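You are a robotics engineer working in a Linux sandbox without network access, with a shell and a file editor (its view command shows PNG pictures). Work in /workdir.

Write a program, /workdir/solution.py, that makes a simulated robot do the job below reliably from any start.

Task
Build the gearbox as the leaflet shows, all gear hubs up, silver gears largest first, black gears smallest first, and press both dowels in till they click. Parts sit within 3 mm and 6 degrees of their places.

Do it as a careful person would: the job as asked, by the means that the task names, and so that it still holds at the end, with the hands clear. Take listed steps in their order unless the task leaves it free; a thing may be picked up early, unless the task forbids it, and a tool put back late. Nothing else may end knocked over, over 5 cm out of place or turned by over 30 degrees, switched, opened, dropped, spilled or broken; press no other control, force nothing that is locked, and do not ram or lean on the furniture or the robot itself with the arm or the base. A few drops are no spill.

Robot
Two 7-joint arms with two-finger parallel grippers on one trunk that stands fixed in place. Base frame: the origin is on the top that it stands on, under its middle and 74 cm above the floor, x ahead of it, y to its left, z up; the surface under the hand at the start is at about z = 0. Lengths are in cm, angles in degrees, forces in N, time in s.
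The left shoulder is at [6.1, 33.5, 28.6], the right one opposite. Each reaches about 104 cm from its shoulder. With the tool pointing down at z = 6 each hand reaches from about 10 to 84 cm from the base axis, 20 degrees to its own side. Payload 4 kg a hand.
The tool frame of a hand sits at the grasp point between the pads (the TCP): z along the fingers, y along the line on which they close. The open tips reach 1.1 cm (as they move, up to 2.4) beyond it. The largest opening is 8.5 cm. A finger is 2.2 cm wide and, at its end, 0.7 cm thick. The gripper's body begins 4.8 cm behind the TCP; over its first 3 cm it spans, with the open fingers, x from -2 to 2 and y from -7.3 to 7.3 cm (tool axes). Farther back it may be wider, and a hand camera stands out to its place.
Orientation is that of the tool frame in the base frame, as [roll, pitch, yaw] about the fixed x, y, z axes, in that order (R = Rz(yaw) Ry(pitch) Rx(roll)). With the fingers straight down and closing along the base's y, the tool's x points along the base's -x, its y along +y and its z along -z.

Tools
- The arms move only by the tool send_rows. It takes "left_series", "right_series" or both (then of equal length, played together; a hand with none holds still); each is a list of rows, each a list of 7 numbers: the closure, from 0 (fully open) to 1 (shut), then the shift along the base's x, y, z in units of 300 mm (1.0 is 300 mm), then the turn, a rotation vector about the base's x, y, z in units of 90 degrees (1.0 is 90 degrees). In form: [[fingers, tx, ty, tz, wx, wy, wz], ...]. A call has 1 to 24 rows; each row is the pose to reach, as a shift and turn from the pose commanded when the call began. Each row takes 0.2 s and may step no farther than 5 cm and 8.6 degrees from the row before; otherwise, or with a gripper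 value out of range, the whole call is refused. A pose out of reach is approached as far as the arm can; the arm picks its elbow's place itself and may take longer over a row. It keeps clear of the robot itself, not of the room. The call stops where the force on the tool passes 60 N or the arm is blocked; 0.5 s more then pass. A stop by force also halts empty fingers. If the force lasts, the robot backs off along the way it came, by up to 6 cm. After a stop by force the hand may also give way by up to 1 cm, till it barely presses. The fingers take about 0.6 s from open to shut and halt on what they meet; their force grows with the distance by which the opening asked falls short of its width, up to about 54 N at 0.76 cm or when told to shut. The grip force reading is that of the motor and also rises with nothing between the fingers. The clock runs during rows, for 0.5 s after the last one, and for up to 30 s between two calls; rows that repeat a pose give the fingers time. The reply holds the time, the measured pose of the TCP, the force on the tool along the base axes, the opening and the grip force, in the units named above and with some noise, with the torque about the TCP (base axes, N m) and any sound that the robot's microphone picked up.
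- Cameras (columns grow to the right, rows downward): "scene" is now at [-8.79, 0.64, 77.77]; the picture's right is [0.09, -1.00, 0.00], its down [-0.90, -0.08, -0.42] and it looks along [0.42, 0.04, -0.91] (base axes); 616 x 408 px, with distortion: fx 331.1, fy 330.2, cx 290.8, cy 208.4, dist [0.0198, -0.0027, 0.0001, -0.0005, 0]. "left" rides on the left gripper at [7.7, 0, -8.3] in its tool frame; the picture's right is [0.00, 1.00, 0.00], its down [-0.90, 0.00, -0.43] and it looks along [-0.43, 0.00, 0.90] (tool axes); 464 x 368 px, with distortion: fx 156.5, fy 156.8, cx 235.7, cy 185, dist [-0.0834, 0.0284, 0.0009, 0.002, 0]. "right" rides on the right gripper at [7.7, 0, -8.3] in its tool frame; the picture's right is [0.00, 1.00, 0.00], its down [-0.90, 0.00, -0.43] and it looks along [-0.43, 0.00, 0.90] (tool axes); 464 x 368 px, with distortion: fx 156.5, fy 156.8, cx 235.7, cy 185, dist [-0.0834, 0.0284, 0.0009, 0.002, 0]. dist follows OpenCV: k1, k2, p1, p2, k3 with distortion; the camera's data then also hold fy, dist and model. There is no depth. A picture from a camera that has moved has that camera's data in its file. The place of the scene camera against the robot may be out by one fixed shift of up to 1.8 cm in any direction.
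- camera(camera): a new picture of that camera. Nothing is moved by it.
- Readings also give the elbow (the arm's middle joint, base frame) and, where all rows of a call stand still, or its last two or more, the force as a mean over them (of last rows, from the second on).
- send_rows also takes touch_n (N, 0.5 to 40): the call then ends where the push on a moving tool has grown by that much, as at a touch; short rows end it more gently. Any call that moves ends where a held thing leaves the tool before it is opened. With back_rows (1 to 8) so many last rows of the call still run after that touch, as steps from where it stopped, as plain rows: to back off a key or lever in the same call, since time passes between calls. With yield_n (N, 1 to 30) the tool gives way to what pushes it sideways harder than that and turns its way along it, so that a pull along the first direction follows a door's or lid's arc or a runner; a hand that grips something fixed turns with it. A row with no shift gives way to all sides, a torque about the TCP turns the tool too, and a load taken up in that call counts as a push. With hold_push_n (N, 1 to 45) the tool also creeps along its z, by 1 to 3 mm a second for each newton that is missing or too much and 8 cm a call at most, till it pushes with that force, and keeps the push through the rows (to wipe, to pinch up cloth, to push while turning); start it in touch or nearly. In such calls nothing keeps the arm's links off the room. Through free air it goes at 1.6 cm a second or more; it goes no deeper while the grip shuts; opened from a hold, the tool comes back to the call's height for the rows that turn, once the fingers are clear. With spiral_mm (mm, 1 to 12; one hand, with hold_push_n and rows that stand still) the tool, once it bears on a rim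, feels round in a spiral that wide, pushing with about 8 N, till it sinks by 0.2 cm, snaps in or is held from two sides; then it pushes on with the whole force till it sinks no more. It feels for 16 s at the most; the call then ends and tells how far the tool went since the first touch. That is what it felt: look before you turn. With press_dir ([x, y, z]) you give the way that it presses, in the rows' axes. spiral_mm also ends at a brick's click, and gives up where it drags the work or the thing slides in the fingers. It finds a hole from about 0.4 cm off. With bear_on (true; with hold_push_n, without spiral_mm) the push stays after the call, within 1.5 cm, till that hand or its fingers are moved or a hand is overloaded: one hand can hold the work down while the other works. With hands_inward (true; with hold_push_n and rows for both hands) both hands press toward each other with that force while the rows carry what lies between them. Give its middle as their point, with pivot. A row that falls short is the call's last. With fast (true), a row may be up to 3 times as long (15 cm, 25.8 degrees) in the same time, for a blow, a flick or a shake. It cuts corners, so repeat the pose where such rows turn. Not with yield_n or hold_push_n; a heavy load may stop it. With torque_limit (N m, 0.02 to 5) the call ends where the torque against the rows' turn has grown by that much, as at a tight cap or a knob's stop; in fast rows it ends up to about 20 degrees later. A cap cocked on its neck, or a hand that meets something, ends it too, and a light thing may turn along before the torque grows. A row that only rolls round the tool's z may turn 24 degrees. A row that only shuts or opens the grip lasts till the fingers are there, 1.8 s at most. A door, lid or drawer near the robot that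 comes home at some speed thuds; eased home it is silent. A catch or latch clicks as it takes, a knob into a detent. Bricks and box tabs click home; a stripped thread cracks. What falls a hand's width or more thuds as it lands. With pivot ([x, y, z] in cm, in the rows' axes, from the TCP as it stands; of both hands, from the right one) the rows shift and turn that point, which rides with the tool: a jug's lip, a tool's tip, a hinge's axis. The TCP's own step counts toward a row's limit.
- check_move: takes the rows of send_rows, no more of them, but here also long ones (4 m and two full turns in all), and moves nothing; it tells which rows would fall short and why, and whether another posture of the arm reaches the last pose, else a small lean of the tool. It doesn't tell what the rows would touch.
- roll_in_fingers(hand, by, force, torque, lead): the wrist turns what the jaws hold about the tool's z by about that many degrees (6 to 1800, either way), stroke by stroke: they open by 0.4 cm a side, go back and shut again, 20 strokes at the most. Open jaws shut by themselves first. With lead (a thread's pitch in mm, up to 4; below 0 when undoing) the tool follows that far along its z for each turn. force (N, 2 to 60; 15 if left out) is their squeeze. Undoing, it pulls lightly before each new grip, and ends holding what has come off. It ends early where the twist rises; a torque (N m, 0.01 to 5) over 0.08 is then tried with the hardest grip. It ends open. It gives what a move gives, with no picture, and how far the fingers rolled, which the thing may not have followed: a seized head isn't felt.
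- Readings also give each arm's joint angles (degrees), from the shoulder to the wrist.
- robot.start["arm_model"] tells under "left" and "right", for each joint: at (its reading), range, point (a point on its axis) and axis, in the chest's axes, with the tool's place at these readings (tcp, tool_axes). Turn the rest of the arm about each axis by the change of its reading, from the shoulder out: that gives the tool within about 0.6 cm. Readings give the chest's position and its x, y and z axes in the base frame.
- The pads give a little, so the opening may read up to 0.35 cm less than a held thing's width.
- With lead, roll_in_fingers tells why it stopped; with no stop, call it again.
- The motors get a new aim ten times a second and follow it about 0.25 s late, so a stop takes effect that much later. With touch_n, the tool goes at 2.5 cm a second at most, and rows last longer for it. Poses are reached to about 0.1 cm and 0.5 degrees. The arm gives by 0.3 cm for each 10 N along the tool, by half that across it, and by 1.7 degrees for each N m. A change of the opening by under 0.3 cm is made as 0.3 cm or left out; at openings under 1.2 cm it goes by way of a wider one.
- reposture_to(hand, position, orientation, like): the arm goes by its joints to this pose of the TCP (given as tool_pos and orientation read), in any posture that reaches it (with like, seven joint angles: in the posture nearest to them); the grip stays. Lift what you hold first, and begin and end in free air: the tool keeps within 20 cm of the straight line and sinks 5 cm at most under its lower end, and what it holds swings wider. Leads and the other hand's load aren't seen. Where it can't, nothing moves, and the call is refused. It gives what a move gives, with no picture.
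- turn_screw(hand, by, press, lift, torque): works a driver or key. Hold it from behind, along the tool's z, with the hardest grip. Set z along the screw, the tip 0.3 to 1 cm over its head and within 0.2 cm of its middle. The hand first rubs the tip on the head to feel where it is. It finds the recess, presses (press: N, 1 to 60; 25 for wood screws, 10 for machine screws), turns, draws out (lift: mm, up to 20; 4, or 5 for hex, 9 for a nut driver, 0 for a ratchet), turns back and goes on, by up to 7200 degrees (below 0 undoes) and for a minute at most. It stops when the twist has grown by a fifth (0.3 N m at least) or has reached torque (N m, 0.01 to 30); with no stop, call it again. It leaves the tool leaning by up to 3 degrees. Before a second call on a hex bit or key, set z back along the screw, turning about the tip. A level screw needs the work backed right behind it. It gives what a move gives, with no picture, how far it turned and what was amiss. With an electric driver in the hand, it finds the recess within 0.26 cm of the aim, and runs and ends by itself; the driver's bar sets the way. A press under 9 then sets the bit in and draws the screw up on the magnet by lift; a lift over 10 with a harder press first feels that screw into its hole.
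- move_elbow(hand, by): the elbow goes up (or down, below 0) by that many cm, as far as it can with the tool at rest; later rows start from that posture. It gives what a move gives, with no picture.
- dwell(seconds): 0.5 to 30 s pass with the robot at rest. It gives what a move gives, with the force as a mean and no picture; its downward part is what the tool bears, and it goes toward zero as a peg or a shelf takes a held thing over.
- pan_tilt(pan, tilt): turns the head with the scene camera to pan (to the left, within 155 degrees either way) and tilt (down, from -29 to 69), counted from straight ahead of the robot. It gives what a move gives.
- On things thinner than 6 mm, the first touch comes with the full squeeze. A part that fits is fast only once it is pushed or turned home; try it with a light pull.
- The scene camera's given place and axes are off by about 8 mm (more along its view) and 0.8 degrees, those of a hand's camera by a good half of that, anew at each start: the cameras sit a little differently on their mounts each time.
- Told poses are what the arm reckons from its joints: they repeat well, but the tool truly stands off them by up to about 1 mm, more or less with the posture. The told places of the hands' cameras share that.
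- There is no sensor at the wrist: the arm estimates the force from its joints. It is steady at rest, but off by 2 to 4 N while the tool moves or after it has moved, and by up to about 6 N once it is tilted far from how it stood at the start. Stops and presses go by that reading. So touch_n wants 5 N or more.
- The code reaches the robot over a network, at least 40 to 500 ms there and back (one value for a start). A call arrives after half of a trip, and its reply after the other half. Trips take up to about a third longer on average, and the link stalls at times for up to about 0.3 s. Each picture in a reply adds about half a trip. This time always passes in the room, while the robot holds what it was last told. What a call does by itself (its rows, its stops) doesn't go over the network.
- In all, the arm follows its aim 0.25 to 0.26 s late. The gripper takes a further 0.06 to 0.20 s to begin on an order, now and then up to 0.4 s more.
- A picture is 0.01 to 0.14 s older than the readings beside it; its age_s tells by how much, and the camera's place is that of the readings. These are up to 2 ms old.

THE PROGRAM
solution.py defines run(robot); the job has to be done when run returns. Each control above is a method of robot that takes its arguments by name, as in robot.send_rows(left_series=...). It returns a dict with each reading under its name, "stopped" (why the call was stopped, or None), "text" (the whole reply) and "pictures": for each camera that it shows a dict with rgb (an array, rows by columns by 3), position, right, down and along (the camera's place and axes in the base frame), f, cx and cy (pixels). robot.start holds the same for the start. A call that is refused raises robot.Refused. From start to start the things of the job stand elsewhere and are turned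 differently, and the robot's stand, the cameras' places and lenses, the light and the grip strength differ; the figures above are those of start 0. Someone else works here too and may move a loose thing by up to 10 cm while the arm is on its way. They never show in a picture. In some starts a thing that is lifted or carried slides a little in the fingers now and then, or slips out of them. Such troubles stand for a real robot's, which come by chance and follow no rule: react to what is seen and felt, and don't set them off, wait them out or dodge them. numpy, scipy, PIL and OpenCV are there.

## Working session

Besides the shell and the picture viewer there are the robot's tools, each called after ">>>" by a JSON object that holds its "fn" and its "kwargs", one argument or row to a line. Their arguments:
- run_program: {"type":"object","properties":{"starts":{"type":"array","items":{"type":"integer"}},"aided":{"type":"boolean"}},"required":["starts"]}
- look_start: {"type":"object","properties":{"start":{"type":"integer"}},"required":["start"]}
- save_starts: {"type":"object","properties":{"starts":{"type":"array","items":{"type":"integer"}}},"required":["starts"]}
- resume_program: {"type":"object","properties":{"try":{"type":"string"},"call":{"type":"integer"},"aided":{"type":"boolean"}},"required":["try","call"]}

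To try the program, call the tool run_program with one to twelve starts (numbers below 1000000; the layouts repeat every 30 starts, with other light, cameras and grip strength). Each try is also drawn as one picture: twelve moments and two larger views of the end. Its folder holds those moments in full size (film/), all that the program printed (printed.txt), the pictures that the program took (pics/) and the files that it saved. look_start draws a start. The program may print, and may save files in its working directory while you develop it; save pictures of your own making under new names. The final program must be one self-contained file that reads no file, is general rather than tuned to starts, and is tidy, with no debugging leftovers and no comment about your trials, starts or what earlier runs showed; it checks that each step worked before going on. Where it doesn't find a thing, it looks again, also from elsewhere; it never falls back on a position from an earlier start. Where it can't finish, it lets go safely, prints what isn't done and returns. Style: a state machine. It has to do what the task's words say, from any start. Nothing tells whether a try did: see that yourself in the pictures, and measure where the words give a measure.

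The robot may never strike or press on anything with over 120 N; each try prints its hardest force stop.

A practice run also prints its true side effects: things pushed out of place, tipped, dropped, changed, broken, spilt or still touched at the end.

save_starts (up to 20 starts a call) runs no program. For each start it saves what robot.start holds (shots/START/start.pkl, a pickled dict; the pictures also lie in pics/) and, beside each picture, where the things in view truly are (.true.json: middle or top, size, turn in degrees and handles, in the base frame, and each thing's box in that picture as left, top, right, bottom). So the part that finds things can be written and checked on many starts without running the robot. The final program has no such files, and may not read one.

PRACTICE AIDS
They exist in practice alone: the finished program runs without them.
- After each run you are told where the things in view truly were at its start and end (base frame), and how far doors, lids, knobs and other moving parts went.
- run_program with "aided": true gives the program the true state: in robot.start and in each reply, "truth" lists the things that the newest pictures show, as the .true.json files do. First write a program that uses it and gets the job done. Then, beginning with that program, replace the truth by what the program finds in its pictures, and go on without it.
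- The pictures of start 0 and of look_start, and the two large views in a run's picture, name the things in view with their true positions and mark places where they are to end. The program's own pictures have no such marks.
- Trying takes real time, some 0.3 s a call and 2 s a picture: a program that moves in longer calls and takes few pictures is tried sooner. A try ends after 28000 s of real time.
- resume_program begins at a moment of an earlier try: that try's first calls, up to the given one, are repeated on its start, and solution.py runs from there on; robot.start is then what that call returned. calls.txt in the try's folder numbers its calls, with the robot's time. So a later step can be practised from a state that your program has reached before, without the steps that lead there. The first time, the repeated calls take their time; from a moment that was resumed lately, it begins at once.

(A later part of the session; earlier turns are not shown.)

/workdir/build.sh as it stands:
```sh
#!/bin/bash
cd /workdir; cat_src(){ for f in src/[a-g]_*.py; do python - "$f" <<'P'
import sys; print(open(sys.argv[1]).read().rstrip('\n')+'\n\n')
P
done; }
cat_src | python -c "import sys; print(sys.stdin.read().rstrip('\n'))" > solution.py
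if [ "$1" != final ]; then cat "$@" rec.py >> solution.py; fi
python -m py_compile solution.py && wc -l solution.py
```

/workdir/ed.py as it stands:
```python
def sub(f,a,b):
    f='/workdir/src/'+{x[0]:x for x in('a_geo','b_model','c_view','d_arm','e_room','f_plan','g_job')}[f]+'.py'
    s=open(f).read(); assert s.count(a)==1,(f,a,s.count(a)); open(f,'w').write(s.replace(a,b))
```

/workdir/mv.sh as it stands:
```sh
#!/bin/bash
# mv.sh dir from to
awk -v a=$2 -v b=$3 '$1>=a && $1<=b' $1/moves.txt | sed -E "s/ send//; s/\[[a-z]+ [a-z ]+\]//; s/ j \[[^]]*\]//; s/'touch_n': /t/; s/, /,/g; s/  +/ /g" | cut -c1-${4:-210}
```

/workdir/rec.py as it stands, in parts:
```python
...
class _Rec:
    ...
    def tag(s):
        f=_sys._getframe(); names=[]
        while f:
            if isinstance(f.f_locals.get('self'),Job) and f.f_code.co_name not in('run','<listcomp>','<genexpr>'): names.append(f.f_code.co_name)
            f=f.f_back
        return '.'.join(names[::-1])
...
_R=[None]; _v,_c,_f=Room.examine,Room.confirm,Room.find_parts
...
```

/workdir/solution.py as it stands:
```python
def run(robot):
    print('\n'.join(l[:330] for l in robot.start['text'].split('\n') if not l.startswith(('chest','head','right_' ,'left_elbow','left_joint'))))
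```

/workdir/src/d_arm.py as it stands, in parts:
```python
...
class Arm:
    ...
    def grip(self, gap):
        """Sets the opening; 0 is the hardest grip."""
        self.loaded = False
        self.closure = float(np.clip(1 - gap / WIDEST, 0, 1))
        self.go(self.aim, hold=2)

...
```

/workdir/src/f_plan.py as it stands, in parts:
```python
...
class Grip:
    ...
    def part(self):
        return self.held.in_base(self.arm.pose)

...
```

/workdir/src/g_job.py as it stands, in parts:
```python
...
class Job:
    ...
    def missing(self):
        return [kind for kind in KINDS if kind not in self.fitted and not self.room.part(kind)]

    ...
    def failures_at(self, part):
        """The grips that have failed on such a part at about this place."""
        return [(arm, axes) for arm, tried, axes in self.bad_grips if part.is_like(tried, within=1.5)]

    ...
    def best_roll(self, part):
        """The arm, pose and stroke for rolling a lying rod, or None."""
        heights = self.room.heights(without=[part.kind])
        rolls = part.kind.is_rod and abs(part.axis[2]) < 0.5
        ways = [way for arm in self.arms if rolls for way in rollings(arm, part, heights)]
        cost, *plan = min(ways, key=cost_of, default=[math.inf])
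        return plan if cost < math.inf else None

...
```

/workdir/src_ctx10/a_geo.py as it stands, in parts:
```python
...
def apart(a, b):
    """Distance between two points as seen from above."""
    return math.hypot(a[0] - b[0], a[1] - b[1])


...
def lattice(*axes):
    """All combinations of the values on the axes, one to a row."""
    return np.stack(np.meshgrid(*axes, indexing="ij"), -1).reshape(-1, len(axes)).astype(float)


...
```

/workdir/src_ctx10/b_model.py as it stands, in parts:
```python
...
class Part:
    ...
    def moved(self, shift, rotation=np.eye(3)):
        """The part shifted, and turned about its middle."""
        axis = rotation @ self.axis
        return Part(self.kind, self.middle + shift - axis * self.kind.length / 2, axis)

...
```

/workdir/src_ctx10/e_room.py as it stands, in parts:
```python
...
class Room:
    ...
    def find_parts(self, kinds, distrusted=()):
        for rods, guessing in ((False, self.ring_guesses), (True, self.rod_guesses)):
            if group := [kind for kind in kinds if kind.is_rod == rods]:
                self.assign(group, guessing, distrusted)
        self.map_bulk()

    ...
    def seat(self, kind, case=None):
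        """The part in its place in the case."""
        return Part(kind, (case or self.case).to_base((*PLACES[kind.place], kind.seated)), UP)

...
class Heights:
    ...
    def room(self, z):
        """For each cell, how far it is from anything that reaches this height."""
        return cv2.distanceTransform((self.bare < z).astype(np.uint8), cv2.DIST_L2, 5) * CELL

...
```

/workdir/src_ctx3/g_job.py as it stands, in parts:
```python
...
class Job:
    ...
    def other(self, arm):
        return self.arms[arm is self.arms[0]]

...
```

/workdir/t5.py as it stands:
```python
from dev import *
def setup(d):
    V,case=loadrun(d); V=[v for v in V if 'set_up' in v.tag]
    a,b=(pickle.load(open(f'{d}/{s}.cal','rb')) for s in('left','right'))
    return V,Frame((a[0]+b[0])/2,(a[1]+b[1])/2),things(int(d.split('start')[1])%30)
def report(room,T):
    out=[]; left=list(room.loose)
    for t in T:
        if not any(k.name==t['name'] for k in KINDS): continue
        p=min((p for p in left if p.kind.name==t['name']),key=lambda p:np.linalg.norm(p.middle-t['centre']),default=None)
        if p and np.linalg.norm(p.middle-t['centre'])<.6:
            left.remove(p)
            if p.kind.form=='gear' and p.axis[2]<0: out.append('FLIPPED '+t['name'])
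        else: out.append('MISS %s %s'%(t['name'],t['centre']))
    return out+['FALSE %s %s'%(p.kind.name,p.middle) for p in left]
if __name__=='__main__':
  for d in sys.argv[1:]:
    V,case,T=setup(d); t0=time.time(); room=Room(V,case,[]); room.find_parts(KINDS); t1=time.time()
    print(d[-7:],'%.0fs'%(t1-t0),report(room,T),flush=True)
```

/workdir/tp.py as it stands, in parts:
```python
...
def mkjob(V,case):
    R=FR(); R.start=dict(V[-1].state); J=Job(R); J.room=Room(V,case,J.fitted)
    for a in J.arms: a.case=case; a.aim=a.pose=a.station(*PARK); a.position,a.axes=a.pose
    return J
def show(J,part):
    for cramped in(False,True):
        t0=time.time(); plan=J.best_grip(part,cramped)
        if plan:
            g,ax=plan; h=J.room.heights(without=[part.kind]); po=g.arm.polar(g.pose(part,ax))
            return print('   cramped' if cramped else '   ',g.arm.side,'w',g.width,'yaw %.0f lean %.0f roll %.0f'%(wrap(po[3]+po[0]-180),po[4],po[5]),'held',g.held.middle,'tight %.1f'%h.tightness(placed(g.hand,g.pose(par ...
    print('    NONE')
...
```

```bash
cd /workdir && cat > chaos3.py <<'P'


# ---- practice harness: lets go of parts right over their seats
class _Chaos:
    def __init__(s,r):
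        s.r=r; s.start=r.start; s.Refused=r.Refused; s.done=Counter()
        s.rng=np.random.default_rng(int(abs(r.start['left_tool_pos'][0])*1000+r.start['pictures']['scene']['f']*100)); s.which=set(s.rng.choice(np.arange(3,16),3,replace=False).tolist())
    def __getattr__(s,name):
        f=getattr(s.r,name)
        if name!='send_rows': return f
        def call(**kw):
            J=_R[0].job; key=next(k for k in kw if k.endswith('series')); arm=J.arms[key[0]=='r']; rows=np.array(kw[key])
            if arm.loaded and len(kw)==1 and not s.done[J.kind] and _R[0].tag().endswith('insert.travel') and KINDS.index(J.kind) in s.which:
                P=J.grip.part.middle+rows[:,1:4]*30; goal=J.room.seat(J.kind).foot; d=np.linalg.norm((P-goal)[:,:2],axis=1)
                if d[-1]<.6 and d[0]>7:
                    s.done[J.kind]+=1; op=max(0,1-(arm.gap+1.)/WIDEST); f(**kw)
                    f(**{key:[[1,0,0,-1.1/30,0,0,0]]*3}); f(**{key:[[op,0,0,0,0,0,0]]*3}); f(**{key:[[op,0,0,.1,0,0,0]]*2}); r=f(**{key:[[1,0,0,0,0,0,0]]*3})
                    r['stopped']='the held thing left the tool'; r['text']+='\nFORCED: the held thing left the tool'
                    print('  drop',J.kind.name); return r
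            return f(**kw)
        return call
WRAP=_Chaos; MOST_TRIES=6
P
./build.sh chaos3.py
```

```text
2206 solution.py
```

>>> {"fn": "run_program", "kwargs": {
  "starts": [231,236,222,223],
  "aided": true
}}

```text
start 231: the program ran to its end; ended at 2043 s after 852 calls; force stops 0; side effects: none; picture: runs/055_start231/film.png
truly, at the start (base frame, cm): black mainshaft middle [44.9, -33.0, 6.7], turned -91.0 degrees; silver layshaft middle [44.7, -38.0, 6.0], turned -91.0 degrees; short kick spindle middle [25.6, -24.7, 3.8], turned -41.0 degrees; largest silver gear middle [43.4, 32.7, 0.8], turned -108.0 degrees; large silver gear middle [18.2, 24.5, 0.8], turned -81.0 degrees; medium silver gear middle [47.5, 17.8, 0.8], turned -99.0 degrees; small silver gear middle [13.1, -7.9, 0.8], turned -74.0 degrees; small black gear middle [46.6, -4.0, 0.8], turned -115.0 degrees; medium black gear middle [57.0, 20.8, 0.8], turned -140.0 degrees; large black gear middle [34.4, 13.9, 0.8], turned 61.0 degrees; kick pinion middle [27.9, -31.1, 0.8], turned -141.0 degrees; kick ratchet middle [46.0, -19.9, 0.5], turned -173.0 degrees; sealed bearing middle [14.2, -23.1, 0.5], turned -23.0 degrees; sealed bearing middle [21.4, -4.1, 0.5], turned 54.0 degrees; hollow dowel middle [50.6, -43.2, 0.6], turned 39.0 degrees; hollow dowel middle [39.1, -34.3, 0.6], turned -18.0 degrees
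truly, at the end (base frame, cm): black mainshaft middle [33.5, -8.6, 8.3], turned -17.0 degrees; silver layshaft middle [33.5, -12.8, 7.6], turned -104.0 degrees; short kick spindle middle [31.9, -17.3, 6.1], turned -42.0 degrees; largest silver gear middle [33.5, -12.8, 5.3], turned 176.0 degrees; large silver gear middle [33.5, -12.8, 6.9], turned -126.0 degrees; medium silver gear middle [33.5, -12.8, 8.5], turned -147.0 degrees; small silver gear middle [33.5, -12.8, 10.1], turned 1.0 degrees; small black gear middle [33.5, -8.6, 6.9], turned 19.0 degrees; medium black gear middle [33.5, -8.6, 8.5], turned 24.0 degrees; large black gear middle [33.5, -8.6, 10.1], turned 156.0 degrees; kick pinion middle [31.9, -17.3, 5.3], turned 173.0 degrees; kick ratchet middle [31.8, -17.3, 6.6], turned -117.0 degrees; sealed bearing middle [33.5, -12.8, 11.4], turned -158.0 degrees; sealed bearing middle [33.5, -8.6, 11.4], turned 115.0 degrees; hollow dowel middle [36.2, -18.1, 6.4], turned 179.0 degrees; hollow dowel middle [28.4, -4.9, 6.5], turned -12.0 degrees
PICK kick ratchet: it is not where it was seen
  drop medium silver gear
INSERT medium silver gear: it slipped out of the fingers
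  drop large black gear
INSERT large black gear: it slipped out of the fingers
The gearbox is built.
time 2042.8 calls 844 pics 195 cpu 1003 MB 908

start 236: the program ran to its end; ended at 1359 s after 581 calls; force stops 0; side effects: none; picture: runs/055_start236/film.png
truly, at the start (base frame, cm): black mainshaft middle [42.9, -21.0, 6.7], turned -76.0 degrees; silver layshaft middle [44.1, -25.9, 6.0], turned -76.0 degrees; short kick spindle middle [37.8, -9.8, 4.6], turned 148.0 degrees; largest silver gear middle [53.8, 38.1, 0.8], turned 134.0 degrees; large silver gear middle [46.5, 14.4, 0.8], turned -100.0 degrees; medium silver gear middle [44.5, 27.1, 0.8], turned 15.0 degrees; small silver gear middle [22.0, 0.9, 0.8], turned -138.0 degrees; small black gear middle [10.3, 1.5, 0.8], turned -152.0 degrees; medium black gear middle [34.4, 38.9, 0.8], turned 89.0 degrees; large black gear middle [21.9, 32.8, 0.8], turned 100.0 degrees; kick pinion middle [26.3, -31.0, 0.8], turned -96.0 degrees; kick ratchet middle [45.4, -2.3, 0.5], turned -134.0 degrees; sealed bearing middle [19.9, -9.0, 0.5], turned 111.0 degrees; sealed bearing middle [10.4, -10.1, 0.5], turned 165.0 degrees; hollow dowel middle [23.5, -6.6, 0.6], turned 16.0 degrees; hollow dowel middle [47.0, -43.4, 0.6], turned -28.0 degrees
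truly, at the end (base frame, cm): black mainshaft middle [33.5, 1.4, 8.3], turned -1.0 degrees; silver layshaft middle [33.5, -2.8, 7.6], turned -15.0 degrees; short kick spindle middle [31.9, -7.2, 6.1], turned -1.0 degrees; largest silver gear middle [33.5, -2.8, 5.3], turned 104.0 degrees; large silver gear middle [33.5, -2.8, 6.9], turned 138.0 degrees; medium silver gear middle [33.5, -2.8, 8.5], turned -60.0 degrees; small silver gear middle [33.5, -2.8, 10.1], turned 133.0 degrees; small black gear middle [33.5, 1.4, 6.9], turned -62.0 degrees; medium black gear middle [33.5, 1.4, 8.5], turned -12.0 degrees; large black gear middle [33.5, 1.4, 10.1], turned -169.0 degrees; kick pinion middle [31.9, -7.2, 5.3], turned 37.0 degrees; kick ratchet middle [31.9, -7.2, 6.6], turned -14.0 degrees; sealed bearing middle [33.5, 1.4, 14.1], turned 174.0 degrees; sealed bearing middle [14.0, -4.2, 0.5], turned 90.0 degrees; hollow dowel middle [23.5, -6.6, 0.6], turned 16.0 degrees; hollow dowel middle [47.0, -43.4, 0.6], turned -28.0 degrees
INSERT kick pinion: it slipped out of the fingers
  drop large silver gear
INSERT large silver gear: it slipped out of the fingers
  drop sealed bearing
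INSERT sealed bearing: it slipped out of the fingers
INSERT sealed bearing: it goes in by -0.53 cm only
INSERT sealed bearing: it goes in by -0.46 cm only
INSERT sealed bearing: it goes in by -0.44 cm only
INSERT sealed bearing: it goes in by -0.43 cm only
Not fitted: sealed bearing (main), sealed bearing (lay), hollow dowel (near boss), hollow dowel (far boss)
time 1359.2 calls 573 pics 144 cpu 689 MB 816

start 222: the program ran to its end; ended at 1238 s after 558 calls; force stops 0; side effects: none; picture: runs/055_start222/film.png
truly, at the start (base frame, cm): black mainshaft middle [40.1, -16.2, 6.7], turned -83.0 degrees; silver layshaft middle [40.7, -21.2, 6.0], turned -83.0 degrees; short kick spindle middle [10.3, -18.6, 3.8], turned -136.0 degrees; largest silver gear middle [27.9, 30.8, 0.8], turned 161.0 degrees; large silver gear middle [42.3, 9.4, 0.8], turned -9.0 degrees; medium silver gear middle [11.4, 17.7, 0.8], turned -20.0 degrees; small silver gear middle [42.8, 16.3, 0.8], turned 128.0 degrees; small black gear middle [39.7, 0.7, 0.8], turned -38.0 degrees; medium black gear middle [39.6, 49.5, 0.8], turned -96.0 degrees; large black gear middle [52.3, 34.6, 0.8], turned 132.0 degrees; kick pinion middle [17.1, 1.5, 0.8], turned -148.0 degrees; kick ratchet middle [28.3, -15.4, 0.5], turned -119.0 degrees; sealed bearing middle [28.8, -23.9, 0.5], turned -124.0 degrees; sealed bearing middle [20.4, -38.9, 0.5], turned -179.0 degrees; hollow dowel middle [15.1, -28.5, 0.6], turned 79.0 degrees; hollow dowel middle [19.8, -30.8, 0.6], turned 103.0 degrees
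truly, at the end (base frame, cm): black mainshaft middle [28.5, 6.4, 8.3], turned 22.0 degrees; silver layshaft middle [28.5, 2.2, 7.6], turned -79.0 degrees; short kick spindle middle [26.9, -2.3, 6.1], turned -164.0 degrees; largest silver gear middle [28.5, 2.2, 5.3], turned 55.0 degrees; large silver gear middle [28.5, 2.2, 6.9], turned -69.0 degrees; medium silver gear middle [28.5, 2.2, 8.5], turned -35.0 degrees; small silver gear middle [42.8, 16.3, 0.8], turned 128.0 degrees; small black gear middle [28.5, 6.4, 6.9], turned 50.0 degrees; medium black gear middle [28.5, 6.4, 8.5], turned -152.0 degrees; large black gear middle [52.3, 34.6, 0.8], turned 132.0 degrees; kick pinion middle [26.9, -2.2, 5.3], turned 63.0 degrees; kick ratchet middle [26.9, -2.3, 6.6], turned -133.0 degrees; sealed bearing middle [28.8, -23.9, 0.5], turned -124.0 degrees; sealed bearing middle [20.4, -38.9, 0.5], turned -179.0 degrees; hollow dowel middle [15.1, -28.5, 0.6], turned 79.0 degrees; hollow dowel middle [19.8, -30.8, 0.6], turned 103.0 degrees
  drop small black gear
INSERT small black gear: it slipped out of the fingers
  drop large silver gear
INSERT large silver gear: it slipped out of the fingers
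  drop medium black gear
INSERT medium black gear: it slipped out of the fingers
CHOOSE medium black gear: no finger room at it
CHOOSE medium black gear: no finger room at it
Not fitted: medium black gear (main), large black gear (main), small silver gear (lay), sealed bearing (main), sealed bearing (lay), hollow dowel (near boss), hollow dowel (far boss)
time 1237.6 calls 546 pics 163 cpu 1086 MB 861

start 223: the program ran to its end; ended at 2590 s after 1025 calls; force stops 0; side effects: none; picture: runs/055_start223/film.png
truly, at the start (base frame, cm): black mainshaft middle [38.5, -25.0, 6.7], turned -90.0 degrees; silver layshaft middle [38.5, -30.0, 6.0], turned -90.0 degrees; short kick spindle middle [18.1, -33.8, 3.8], turned 88.0 degrees; largest silver gear middle [22.4, 32.9, 0.8], turned 72.0 degrees; large silver gear middle [0.3, 10.2, 0.8], turned -118.0 degrees; medium silver gear middle [42.1, -1.4, 0.8], turned -126.0 degrees; small silver gear middle [8.5, 8.6, 0.8], turned 32.0 degrees; small black gear middle [27.5, 21.2, 0.8], turned -135.0 degrees; medium black gear middle [14.6, 31.4, 0.8], turned 106.0 degrees; large black gear middle [40.1, 24.8, 0.8], turned 176.0 degrees; kick pinion middle [16.7, -26.2, 0.8], turned -175.0 degrees; kick ratchet middle [32.7, -32.5, 0.5], turned -92.0 degrees; sealed bearing middle [16.4, -15.7, 0.5], turned 141.0 degrees; sealed bearing middle [12.8, -3.1, 0.5], turned 101.0 degrees; hollow dowel middle [43.3, -26.9, 0.6], turned -28.0 degrees; hollow dowel middle [37.8, -21.8, 0.6], turned -107.0 degrees
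truly, at the end (base frame, cm): black mainshaft middle [28.5, -3.6, 8.3], turned 45.0 degrees; silver layshaft middle [28.5, -7.8, 7.6], turned -75.0 degrees; short kick spindle middle [26.9, -12.2, 6.1], turned 76.0 degrees; largest silver gear middle [28.5, -7.8, 5.3], turned -27.0 degrees; large silver gear middle [28.5, -7.8, 6.9], turned -137.0 degrees; medium silver gear middle [28.5, -7.8, 8.5], turned -66.0 degrees; small silver gear middle [28.5, -7.8, 10.1], turned 107.0 degrees; small black gear middle [28.5, -3.6, 6.9], turned 177.0 degrees; medium black gear middle [28.5, -3.6, 8.5], turned -164.0 degrees; large black gear middle [28.5, -3.6, 10.1], turned 102.0 degrees; kick pinion middle [26.9, -12.3, 5.3], turned 1.0 degrees; kick ratchet middle [26.9, -12.2, 6.6], turned -47.0 degrees; sealed bearing middle [28.5, -7.8, 11.4], turned 81.0 degrees; sealed bearing middle [28.5, -3.6, 11.4], turned 26.0 degrees; hollow dowel middle [23.4, 0.1, 6.5], turned -98.0 degrees; hollow dowel middle [31.3, -13.1, 6.4], turned -82.0 degrees
  drop kick pinion
INSERT kick pinion: it slipped out of the fingers
INSERT small black gear: it slipped out of the fingers
  drop large silver gear
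INSERT large silver gear: it slipped out of the fingers
INSERT large black gear: it slipped out of the fingers
  drop small silver gear
INSERT small silver gear: it slipped out of the fingers
CHOOSE hollow dowel: no finger room at it
PICK hollow dowel: the fingers closed to 0.00 cm, not to 2.66
The gearbox is built.
time 2589.8 calls 1013 pics 261 cpu 1185 MB 858
```

```bash
cd /workdir; grep -E "NOTE (salvage|suspects|verify|found)" runs/055_start222/moves.txt | tail -22 | cut -c1-230; echo; grep -E "NOTE (salvage|suspects|verify|found)" runs/055_start236/moves.txt | tail -12 | cut -c1-260; echo; grep -E "NOTE (salvage|suspects|verify|found)" runs/055_start223/moves.txt | tail -12 | cut -c1-260
```

```text
82 NOTE found 16
248 NOTE found 9
248 NOTE suspects small black gear 7 []
257 NOTE verify small black gear [35.04 12.93  3.55] [ 1.   -0.02  0.  ] -> (array([35.02, 12.81,  4.28]), array([ 1.  , -0.03,  0.  ])) [ 0.09  0.15 -0.5  -0.16]
325 NOTE found 8
334 NOTE verify small black gear [35.02 12.81  4.28] [ 1.   -0.03  0.  ] -> (array([34.38, 12.92,  4.58]), array([-1.  , -0.  ,  0.02])) [ 0.11  0.1  -0.1  -0.11]
334 NOTE suspects small black gear 7 []
342 NOTE verify small black gear [35.03 13.52  3.57] [ 1.   -0.    0.01] -> (array([34.54, 12.73,  3.  ]), array([0., 0., 1.])) [-0.01  0.3   0.04  0.18]
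353 NOTE verify small black gear [23.28 -6.23  2.07] [-0.07 -0.42  0.9 ] -> (array([23.53, -6.59,  1.75]), array([-0.17, -0.71,  0.68])) [ 0.05 -0.03 -0.18  0.03]
353 NOTE suspects large silver gear 7 []
441 NOTE found 7
441 NOTE suspects medium black gear 6 []
451 NOTE verify medium black gear [33.74 18.92  2.61] [-0.05  0.2   0.98] -> (array([33.93, 19.9 ,  2.26]), array([0.45, 0.39, 0.81])) [-0.05 -0.03 -0.12 -0.07]
461 NOTE verify medium black gear [22.08  6.33  3.54] [-1.    0.06  0.07] -> (array([22.06,  6.23,  3.47]), array([-1.  ,  0.05,  0.07])) [ 0.14  0.25 -0.41  0.11]
533 NOTE found 6
542 NOTE verify medium black gear [22.06  6.23  3.47] [-1.    0.05  0.07] -> (array([22.07,  6.27,  3.46]), array([-1.  ,  0.06,  0.06])) [ 0.28  0.22 -0.35 -0.09]

82 NOTE found 15
82 NOTE suspects short kick spindle 0 []
90 NOTE verify short kick spindle [37.81 -9.93  4.26] [-0.01  0.01  1.  ] -> (array([37.76, -9.77,  4.6 ]), array([0., 0., 1.])) [-0.44 -0.45]
197 NOTE found 13
206 NOTE verify kick pinion [ 26.54 -30.53   0.8 ] [0. 0. 1.] -> (array([ 26.52, -30.55,   0.8 ]), array([0., 0., 1.])) [-0.51 -0.37 -0.51 -0.35]
351 NOTE found 8
351 NOTE suspects large silver gear 3 []
499 NOTE found [('sealed bearing', [10.4, -10.2, 0.5]), ('hollow dowel', [47.0, -43.4, 0.6]), ('hollow dowel', [23.4, -6.7, 0.6])]
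508 NOTE verify sealed bearing [ 10.44 -10.15   0.5 ] [0. 0. 1.] -> (array([ 10.46, -10.07,   0.5 ]), array([0., 0., 1.])) [-0.49 -0.51]
508 NOTE suspects sealed bearing 3 []

628 NOTE suspects small silver gear 5 []
637 NOTE salvage small silver gear [-0.34 17.12  5.6 ] -> [-0.54 16.6   5.76] [-0.35  0.81  0.47] 0.19
646 NOTE salvage small silver gear [-5.93 -4.03  3.65] -> [-5.55 -2.32  2.81] [-0.98 -0.18  0.  ] 0.24
836 NOTE found [('hollow dowel', [37.8, -21.9, 0.6])]
843 NOTE verify hollow dowel [ 37.78 -21.86   0.6 ] [-1.    0.07  0.  ] -> (array([ 37.81, -21.96,   0.6 ]), array([-1.  , -0.01,  0.  ])) [-0.25 -0.29]
851 NOTE verify hollow dowel [ 37.76 -21.84   0.6 ] [ 1.   -0.06  0.  ] -> (array([ 37.68, -22.08,   0.6 ]), array([1.  , 0.01, 0.  ])) [-0.25 -0.36]
851 NOTE suspects hollow dowel 3 [(array([4.48, 3.59, 2.84]), -0.29), (array([ 4.32, -0.65,  3.11]), -0.25)]
860 NOTE salvage hollow dowel [4.48 3.59 2.84] -> [4.75 4.29 4.15] [0.55 0.03 0.84] -0.07
870 NOTE salvage hollow dowel [ 4.32 -0.65  3.11] -> [ 4.47 -1.13  4.41] [0.67 0.   0.74] -0.09
877 NOTE verify hollow dowel [ 37.86 -21.92   0.54] [ 1.   -0.04  0.  ] -> (array([ 37.68, -21.75,   1.38]), array([ 0.87, -0.27, -0.4 ])) [-0.23 -0.4 ]
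940 NOTE found [('hollow dowel', [37.6, -22.5, 0.6])]
947 NOTE verify hollow dowel [ 37.6  -22.47   0.6 ] [1.   0.06 0.  ] -> (array([ 37.61, -22.61,   0.6 ]), array([ 1.  , -0.01,  0.  ])) [-0.35 -0.36]
```

```bash
cd /workdir && cat runs/048_start223/printed.txt; ./mv.sh runs/055_start223 748 790 190 | grep -v "tour" | head -40; ls runs | grep -E "start(13|43|73|103|133|163|193|223)$"
```

```text
  drop short kick spindle [-3.2 -4.3 10.4]
INSERT short kick spindle: it slipped out of the fingers
748 1891.5 hand_over.travel l [42.09,-16.13,27.73] [-180,0,0] F [0.8,0.2,-1.0] gap 3.25 
749 1892.8 hand_over r [42.04,-18.25,13.92] [-180,78,-90] F [2.5,0.9,-0.4] gap 1.2 foot 13.73 
750 1894.3 hand_over l [42.09,-16.12,20.24] [-180,0,0] F [0.6,-0.5,0.3] gap 3.25 
751 1896.5 hand_over l {t8} [42.07,-16.07,17.68] [-180,0,0] F [0.3,-0.4,0.5] gap 3.25 
752 1898.4 hand_over.take_hold l [42.08,-16.07,17.72] [-180,0,0] F [0.2,0.9,0.8] gap 1.2 
753 1900.1 hand_over r [42.04,-18.26,13.92] [-180,78,-90] F [2.0,1.1,0.0] gap 2.55 
754 1901.6 hand_over r [42.04,-24.66,15.34] [-180,78,-90] F [2.8,2.9,0.4] gap 2.55 
755 1907.5 hand_over.park.travel r [30.0,-58.04,28.74] [-180,0,-35] F [0.0,0.4,1.3] gap 2.55 
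756 1909.3 hand_over.park.travel r [29.99,-57.99,31.95] [-180,0,-35] F [-0.2,0.0,0.2] gap 2.55 
757 1915.5 set_aside.travel l [48.07,25.97,5.95] [-180,0,30] F [-0.3,-1.2,-0.4] gap 1.2 foot 1.98 
758 1917.1 set_aside.travel l [48.07,25.95,5.97] [-180,0,30] F [-0.3,-1.2,-0.3] gap 1.2 foot 2.00 
759 1919.2 set_aside l {t8} [48.13,25.95,4.03] [-180,0,30] F [0.9,-0.2,1.2] gap 1.2 foot 0.06 ['stopped in row 1 (left hand)']
760 1921.1 set_aside l [48.13,25.95,4.02] [-180,0,30] F [1.1,-0.5,0.3] gap 3.16 
761 1922.4 set_aside l [48.12,25.95,6.52] [-180,0,30] F [0.7,-1.6,-0.7] gap 3.16 
762 1925.7 pick l [48.1,25.95,6.47] [-180,0,30] F [0.7,-1.7,-0.7] gap 2.55 
763 1929.0 pick.travel l [48.24,25.86,6.47] [-180,0,0] F [-0.3,-0.8,0.1] gap 2.55 
764 PIC 192 pick
764 NOTE confirm hollow dowel [48.14 25.97 1.2 ] -> (array([-0.17,-0.09, 0. ]),array([0.,0.,1.]))
765 1931.0 pick l [48.07,25.76,5.94] [-180,-1,0] F [0.5,-0.7,0.2] gap 2.55 
766 1933.0 pick l {t8} [48.07,25.78,3.93] [-180,0,0] F [0.1,-0.6,-0.3] gap 2.55 
767 1934.9 pick.take_hold l [48.08,25.78,3.94] [-180,0,0] F [0.1,-0.7,-0.2] gap 1.2 
768 1940.9 insert.travel l [17.02,0.05,11.56] [-180,0,-45] F [0.5,-0.8,0.2] gap 1.2 foot 7.59 
769 PIC 193 insert.has_slid
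770 1944.2 insert.travel l [23.52,0.01,11.59] [-180,0,-45] F [0.3,-0.3,-0.5] gap 1.2 foot 7.62 
771 1945.9 insert.travel l [23.36,0.17,11.54] [-180,0,-45] F [1.2,-0.9,-1.2] gap 1.2 foot 7.57 
772 1947.9 insert l {t8} [23.29,0.13,9.74] [-180,0,-45] F [-0.5,-0.2,-0.8] gap 1.2 foot 5.77 ['stopped in row 1 (left hand)']
773 1949.6 insert l {t22} [23.3,0.12,9.61] [-180,-1,-45] F [-1.9,2.4,17.5] gap 1.2 foot 5.64 
774 1951.7 press l [23.31,0.12,9.61] [-180,0,-45] F [0.6,-0.3,-0.6] gap 2.55 
775 1953.0 press l [23.33,0.1,12.77] [-180,-1,-45] F [-0.1,-1.6,-0.2] gap 2.55 
776 1954.9 press l [23.33,0.11,12.74] [-180,-1,-45] F [0.0,-1.5,-0.1] gap 0.0 
777 1957.4 press.travel l [23.31,0.12,12.66] [-180,-1,-45] F [-0.4,-1.1,-0.3] gap 0.0 
778 1959.5 press l {t8} [23.36,0.17,10.48] [-180,0,-45] F [0.6,-0.8,0.4] gap 0.0 ['stopped in row 1 (left hand)']
779 1960.9 press l [23.37,0.16,10.47] [-180,-1,-45] F [-0.1,0.5,6.6] gap 0.0 
780 1962.4 press l [23.43,0.08,10.45] [-180,-1,-45] F [-1.0,1.9,16.6] gap 0.0 
781 1963.9 press l [23.44,0.05,10.44] [-180,-1,-45] F [-0.3,2.2,22.9] gap 0.0 
782 1965.3 press l [23.42,0.06,10.21] [-180,-1,-45] F [-0.3,2.9,22.1] gap 0.0 
783 1966.8 press l [23.43,0.1,10.02] [-180,-1,-45] F [-0.3,2.9,22.9] gap 0.0 ['heard: snap']
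784 1968.1 press l [23.32,0.27,12.54] [-180,-1,-45] F [0.7,-0.3,-0.5] gap 0.0 
785 1974.7 recover l [23.32,0.27,12.53] [-180,-1,-45] F [0.7,-0.3,-0.5] gap 2.6 
035_start163
048_start223
055_start223
```

```bash
cd /workdir && cat runs/035_start163/printed.txt; grep -n "dowel" runs/035_start163/moves.txt | grep -E "NOTE|take_hold|roll" | sed -E "s/ j \[[^]]*\]//" | cut -c1-200; cat > q2.py <<'P'
from tp import *
for d in ('055_start223','035_start163','048_start223'):
    V,case,T=setup('runs/'+d); J=mkjob(V,case); J.room.find_parts(KINDS); k=KINDS[15]
    p=replace(min(J.room.loose,key=lambda p:apart(p.middle,(37.8,-21.8))),kind=k)
    print(d,'rack',J.room.rack.origin,J.room.rack.yaw,'dowel',p.middle,p.axis)
    J.fitted+=KINDS[:15]
    for dy in (0,-.15,.15):
        q=p.moved(np.array([0,dy,0])); J.room.loose=[q]; print(' dy',dy,end=''); show(J,q); r=J.best_roll(q); print('      roll',r and (r[0].side,r[1][0],r[2]))
P
python q2.py
```

```text
The gearbox is built.
time 990.0 calls 443 pics 67 cpu 38
348:332 NOTE confirm hollow dowel [ 43.36 -26.85   0.6 ] -> (array([ 0.08, -0.12,  0.  ]), array([-0.42, -0.91,  0.  ]))
351:335 742.1 pick.take_hold [hollow dowel] r send  [44.19, -26.01, 2.59] [-170, 0, 65] F [-0.2, -0.5, 3.0] gap 1.21  
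361:345 771.4 hand_over.take_hold [hollow dowel] l send  [41.88, -7.99, 17.77] [180, 0, 1] F [0.0, -1.1, 0.2] gap 1.21  
374:357 NOTE confirm hollow dowel [47.97 27.97  1.2 ] -> (array([-0.04,  0.02,  0.  ]), array([0., 0., 1.]))
377:360 807.9 pick.take_hold [hollow dowel] l send  [47.9, 27.93, 3.98] [180, 0, -30] F [1.0, 0.4, 0.2] gap 1.21  
397:379 NOTE confirm hollow dowel [ 37.78 -21.63   0.6 ] -> (array([0., 0., 0.]), array([1.  , 0.08, 0.  ]))
400:382 848.7 pick.take_hold [hollow dowel] l send  [37.74, -20.93, 2.59] [180, 0, -85] F [1.6, 0.1, 0.5] gap 2.44  
409:390 NOTE confirm hollow dowel [47.98 27.98  0.6 ] -> (array([ 0.07, -0.45,  0.  ]), array([0.99, 0.16, 0.  ]))
412:393 872.7 pick.take_hold [hollow dowel] l send  [49.2, 27.68, 2.63] [180, 0, 9] F [0.3, -0.9, -0.3] gap 1.21  
422:403 898.4 hand_over.take_hold [hollow dowel] r send  [41.96, 7.97, 17.74] [-180, 0, -1] F [-1.8, -2.4, 3.3] gap 1.17  
437:417 NOTE confirm hollow dowel [38.  22.1  1.2] -> (array([0.  , 0.02, 0.  ]), array([0., 0., 1.]))
440:420 942.9 pick.take_hold [hollow dowel] l send  [38.5, 21.87, 3.9] [180, 12, -15] F [-0.2, 0.9, 1.7] gap 1.17  
055_start223 rack [ 38.5 -33.1   0. ] 90 dowel [ 37.78 -21.67   0.6 ] [0.99 0.11 0.  ]
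 dy 0   cramped left w 2.4000000000000057 yaw 96 lean 0 roll 0 held [ 0.75 -0.    1.98] tight 3.8 (25.0, <State.SET_ASIDE: 8>) 1s
      roll None
 dy -0.15    NONE
      roll None
 dy 0.15   cramped left w 2.4000000000000057 yaw 96 lean 0 roll 0 held [ 0.75 -0.    1.98] tight 1.6 (25.0, <State.SET_ASIDE: 8>) 1s
      roll ('left', array([ 38.23, -21.02,   3.65]), array([-0.11,  0.99,  0.  ]))
035_start163 rack [ 38.5 -33.1   0. ] 90 dowel [ 37.78 -21.63   0.6 ] [1.   0.08 0.  ]
 dy 0   cramped left w 2.4000000000000057 yaw 95 lean 0 roll 0 held [0.75 0.   1.98] tight 2.7 (25.0, <State.SET_ASIDE: 8>) 1s
      roll ('right', array([ 38.74, -21.1 ,   3.65]), array([-0.08,  1.  ,  0.  ]))
 dy -0.15   cramped left w 2.4000000000000057 yaw 95 lean 0 roll 0 held [0.75 0.   1.98] tight 4.0 (25.0, <State.SET_ASIDE: 8>) 1s
      roll None
 dy 0.15   cramped left w 2.4000000000000057 yaw 95 lean 0 roll 0 held [0.75 0.   1.98] tight 1.6 (25.0, <State.SET_ASIDE: 8>) 1s
      roll ('left', array([ 37.74, -21.03,   3.65]), array([-0.08,  1.  ,  0.  ]))
048_start223 rack [ 38.5 -33.1   0. ] 90 dowel [ 37.75 -21.63   0.6 ] [1.   0.09 0.  ]
 dy 0   cramped left w 2.4000000000000057 yaw 95 lean 0 roll 0 held [0.75 0.   1.98] tight 3.3 (25.0, <State.SET_ASIDE: 8>) 1s
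      roll None
 dy -0.15    NONE
      roll None
 dy 0.15   cramped left w 2.4000000000000057 yaw 95 lean 0 roll 0 held [0.75 0.   1.98] tight 1.4 (25.0, <State.SET_ASIDE: 8>) 1s
      roll ('left', array([ 37.71, -21.04,   3.65]), array([-0.09,  1.  ,  0.  ]))
```

```bash
cd /workdir && python - <<'P'
from ed import sub
sub('f','''        for aside, skew in lattice((0, 0.4, -0.4, 0.75, -0.75), (0, 12, -12, 24, -24)) if cramped else [(0, 0)]:
''','''        for aside, skew in lattice((0, 0.4, -0.4, 0.75, -0.75, 1, -1), (0, 12, -12, 24, -24)) if cramped else [(0, 0)]:
''')
sub('f','''1.0 + 3 * abs(aside) + abs(skew) / 20)''','''1.0 + 5 * aside ** 2 + abs(skew) / 20)''')
sub('g','''        """Whether a part may have fallen onto its own seat: it has left the fingers and is seen nowhere else."""
        part = self.room.part(kind)
        return kind in self.lost and (not part or apart(part.middle, self.room.seat(kind).foot) < 0.8)
''','''        """Whether a part may have fallen onto its own seat: it has left the fingers and is not clearly elsewhere."""
        part, unseen = self.room.part(kind), any(other.name == kind.name for other in self.missing())
        return kind in self.lost and bool(unseen or self.failures_at(part)
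                                          or apart(part.middle, self.room.seat(kind).foot) < 0.8)
''')
sub('g','''        self.kind = due[0]
        self.tries[self.kind] += 1.5
''','''        self.kind = due[0]
        self.tries[self.kind] += 1.5
        self.bad_grips += [(None, part, None) for part in parts]
''')
sub('g','''        """Adds the likeliest candidate for a missing part to the room; failed grips count against a place."""''',
'''        """Adds the likeliest candidate for a missing part to the room; failures, or a disc on edge, cast doubt."""''')
sub('g','''            doubt = 0.05 * len(self.failures_at(part))
''','''            doubt = 0.05 * len(self.failures_at(part)) + 0.12 * (not kind.is_rod) * (1 - part.axis[2] ** 2)
''')
sub('g','''        self.bad_grips = []
''','''        self.bad_grips = []     # the arm, the part and the hand's axes; no arm where there was no grip to try
''')
P
awk 'length>120 {print FILENAME": "FNR}' src/*.py; python q2.py; cat ex.py | head -40; cat setA setB
```

```text
055_start223 rack [ 38.5 -33.1   0. ] 90 dowel [ 37.78 -21.67   0.6 ] [0.99 0.11 0.  ]
 dy 0   cramped left w 2.4000000000000057 yaw 96 lean 0 roll 0 held [ 1.   -0.    1.98] tight 1.4 (25.0, <State.SET_ASIDE: 8>) 1s
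      roll None
 dy -0.15   cramped left w 2.4000000000000057 yaw 96 lean 0 roll 0 held [ 1.   -0.    1.98] tight 2.5 (25.0, <State.SET_ASIDE: 8>) 1s
      roll None
 dy 0.15   cramped left w 2.4000000000000057 yaw 96 lean 0 roll 0 held [ 0.75 -0.    1.98] tight 1.6 (25.0, <State.SET_ASIDE: 8>) 1s
      roll ('left', array([ 38.23, -21.02,   3.65]), array([-0.11,  0.99,  0.  ]))
035_start163 rack [ 38.5 -33.1   0. ] 90 dowel [ 37.78 -21.63   0.6 ] [1.   0.08 0.  ]
 dy 0   cramped left w 2.4000000000000057 yaw 95 lean 0 roll 0 held [0.75 0.   1.98] tight 2.7 (25.0, <State.SET_ASIDE: 8>) 1s
      roll ('right', array([ 38.74, -21.1 ,   3.65]), array([-0.08,  1.  ,  0.  ]))
 dy -0.15   cramped left w 2.4000000000000057 yaw 95 lean 0 roll 0 held [1.   0.   1.98] tight 1.6 (25.0, <State.SET_ASIDE: 8>) 1s
      roll None
 dy 0.15   cramped left w 2.4000000000000057 yaw 95 lean 0 roll 0 held [0.75 0.   1.98] tight 1.6 (25.0, <State.SET_ASIDE: 8>) 1s
      roll ('left', array([ 37.74, -21.03,   3.65]), array([-0.08,  1.  ,  0.  ]))
048_start223 rack [ 38.5 -33.1   0. ] 90 dowel [ 37.75 -21.63   0.6 ] [1.   0.09 0.  ]
 dy 0   cramped left w 2.4000000000000057 yaw 95 lean 0 roll 0 held [0.75 0.   1.98] tight 3.3 (25.0, <State.SET_ASIDE: 8>) 1s
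      roll None
 dy -0.15   cramped left w 2.4000000000000057 yaw 95 lean 0 roll 0 held [1.   0.   1.98] tight 1.6 (25.0, <State.SET_ASIDE: 8>) 1s
      roll None
 dy 0.15   cramped left w 2.4000000000000057 yaw 95 lean 0 roll 0 held [0.75 0.   1.98] tight 1.4 (25.0, <State.SET_ASIDE: 8>) 1s
      roll ('left', array([ 37.71, -21.04,   3.65]), array([-0.09,  1.  ,  0.  ]))
"""Kinematic dry run of whole assemblies: carried lengths, in all and over the open case."""
from fk import *
def light(d):
    f=f'cache/{d}.pk'; os.makedirs('cache',exist_ok=True)
    if not os.path.exists(f):
        V,case,T=setup('runs/'+d); J=mkjob(V,case); r=J.room; r.find_parts(KINDS)
        pickle.dump(((case.origin,case.yaw),r.rack and (r.rack.origin,r.rack.yaw),r.built,r.fixed,[(KINDS.index(p.kind),p.foot,p.axis) for p in r.loose],{k:v for k,v in V[-1].state.items() if k!='text'}),open(f,'wb'))
    c,rk,built,fixed,loose,S=pickle.load(open(f,'rb')); R=FR(); R.start=S; J=Job(R); r=J.room=Room.__new__(Room)
    r.case=Frame(*c); r.rack=rk and Frame(*rk); r.built,r.fixed,r.fitted=built,fixed,J.fitted; r.loose=[Part(KINDS[i],f,a) for i,f,a in loose]
    for a in J.arms: a.case=r.case; a.aim=a.pose=a.station(*PARK); a.position,a.axes=a.pose
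    dry(J); J.hub_is_up=lambda g:g.axis[2]>0; J.worst=0
    return J
def whole(J):
    rim=cv2.dilate(footprint(J.room.case,RIM),disc(.6)); L=Counter(); E=Counter(); seq={}
    for a in J.arms:
        def follow(path,hold=1,a=a,f=a.follow,**o):
            if a.loaded:
                P=np.array([J.grip.held.in_base(p).middle for p in [a.aim]+list(path)]); P=np.concatenate([np.linspace(p,q,6) for p,q in zip(P,P[1:])]); d=np.linalg.norm(np.diff(P,axis=0),axis=1)
                L[J.kind]+=d.sum(); E[J.kind]+=d@rim[cells(P[1:])]
            return f(path,hold,**o)
        a.follow=follow
    todo=[p.kind for p in J.room.loose]; J.fitted+=[k for k in KINDS if k not in todo]; st=State.CHOOSE; n=0
    while st is not State.FINISH and n<120:
        n+=1
        try:
            if st is State.INSERT:
                g=J.grip; k=J.kind; seat=J.room.seat(k); h=J.room.heights(); _,axes,short=seating(g,seat,h); e=raised(g.pose(seat,axes),k.entry-k.seated+1.4)
                J.travel(g.arm,J.gate(e,h)); J.travel(g.arm,e); g.arm.loaded=False; g.arm.go(raised(e,2)); J.fitted.append(k); st=State.CHOOSE
            else:
                s=st; st=getattr(J,st.name.lower())()
                if s is not State.CHOOSE: seq[J.kind]=seq.get(J.kind,'')+(J.grip.arm.side[0] if s is State.PICK else s.name[0])
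                if st is State.SURVEY: st=State.CHOOSE
        except Mishap as m:
            print('   ',J.kind.name,st,m); J.fitted.append(J.kind); J.room.loose=[p for p in J.room.loose if p.kind!=J.kind]; st=State.CHOOSE
            for a in J.arms: a.loaded=False
    return L,E,seq
if __name__=='__main__':
    tot=np.zeros((2,16))
    for d in sys.argv[1:]:
        t=time.time(); J=light(d); L,E,seq=whole(J); tot+=[[L[k] for k in KINDS],[E[k] for k in KINDS]]
047_start198 047_start205 047_start206 047_start208 047_start209 047_start214 021_start60 021_start61
021_start62 021_start63 021_start65 021_start68 021_start69 021_start70 021_start71 039_start192
```

```bash
cd /workdir && sed -i 's/s.which=set(s.rng.choice(np.arange(3,16),3,replace=False).tolist())/s.which=set(s.rng.choice(np.arange(3,16),3,replace=False).tolist()); s.which={8,12} if 12 in s.which or 13 in s.which else {8,14} if 8 in s.which else {int(s.rng.integers(0,3)),int(s.rng.integers(12,16))}/' chaos3.py && ./build.sh chaos3.py
```

```text
2208 solution.py
```

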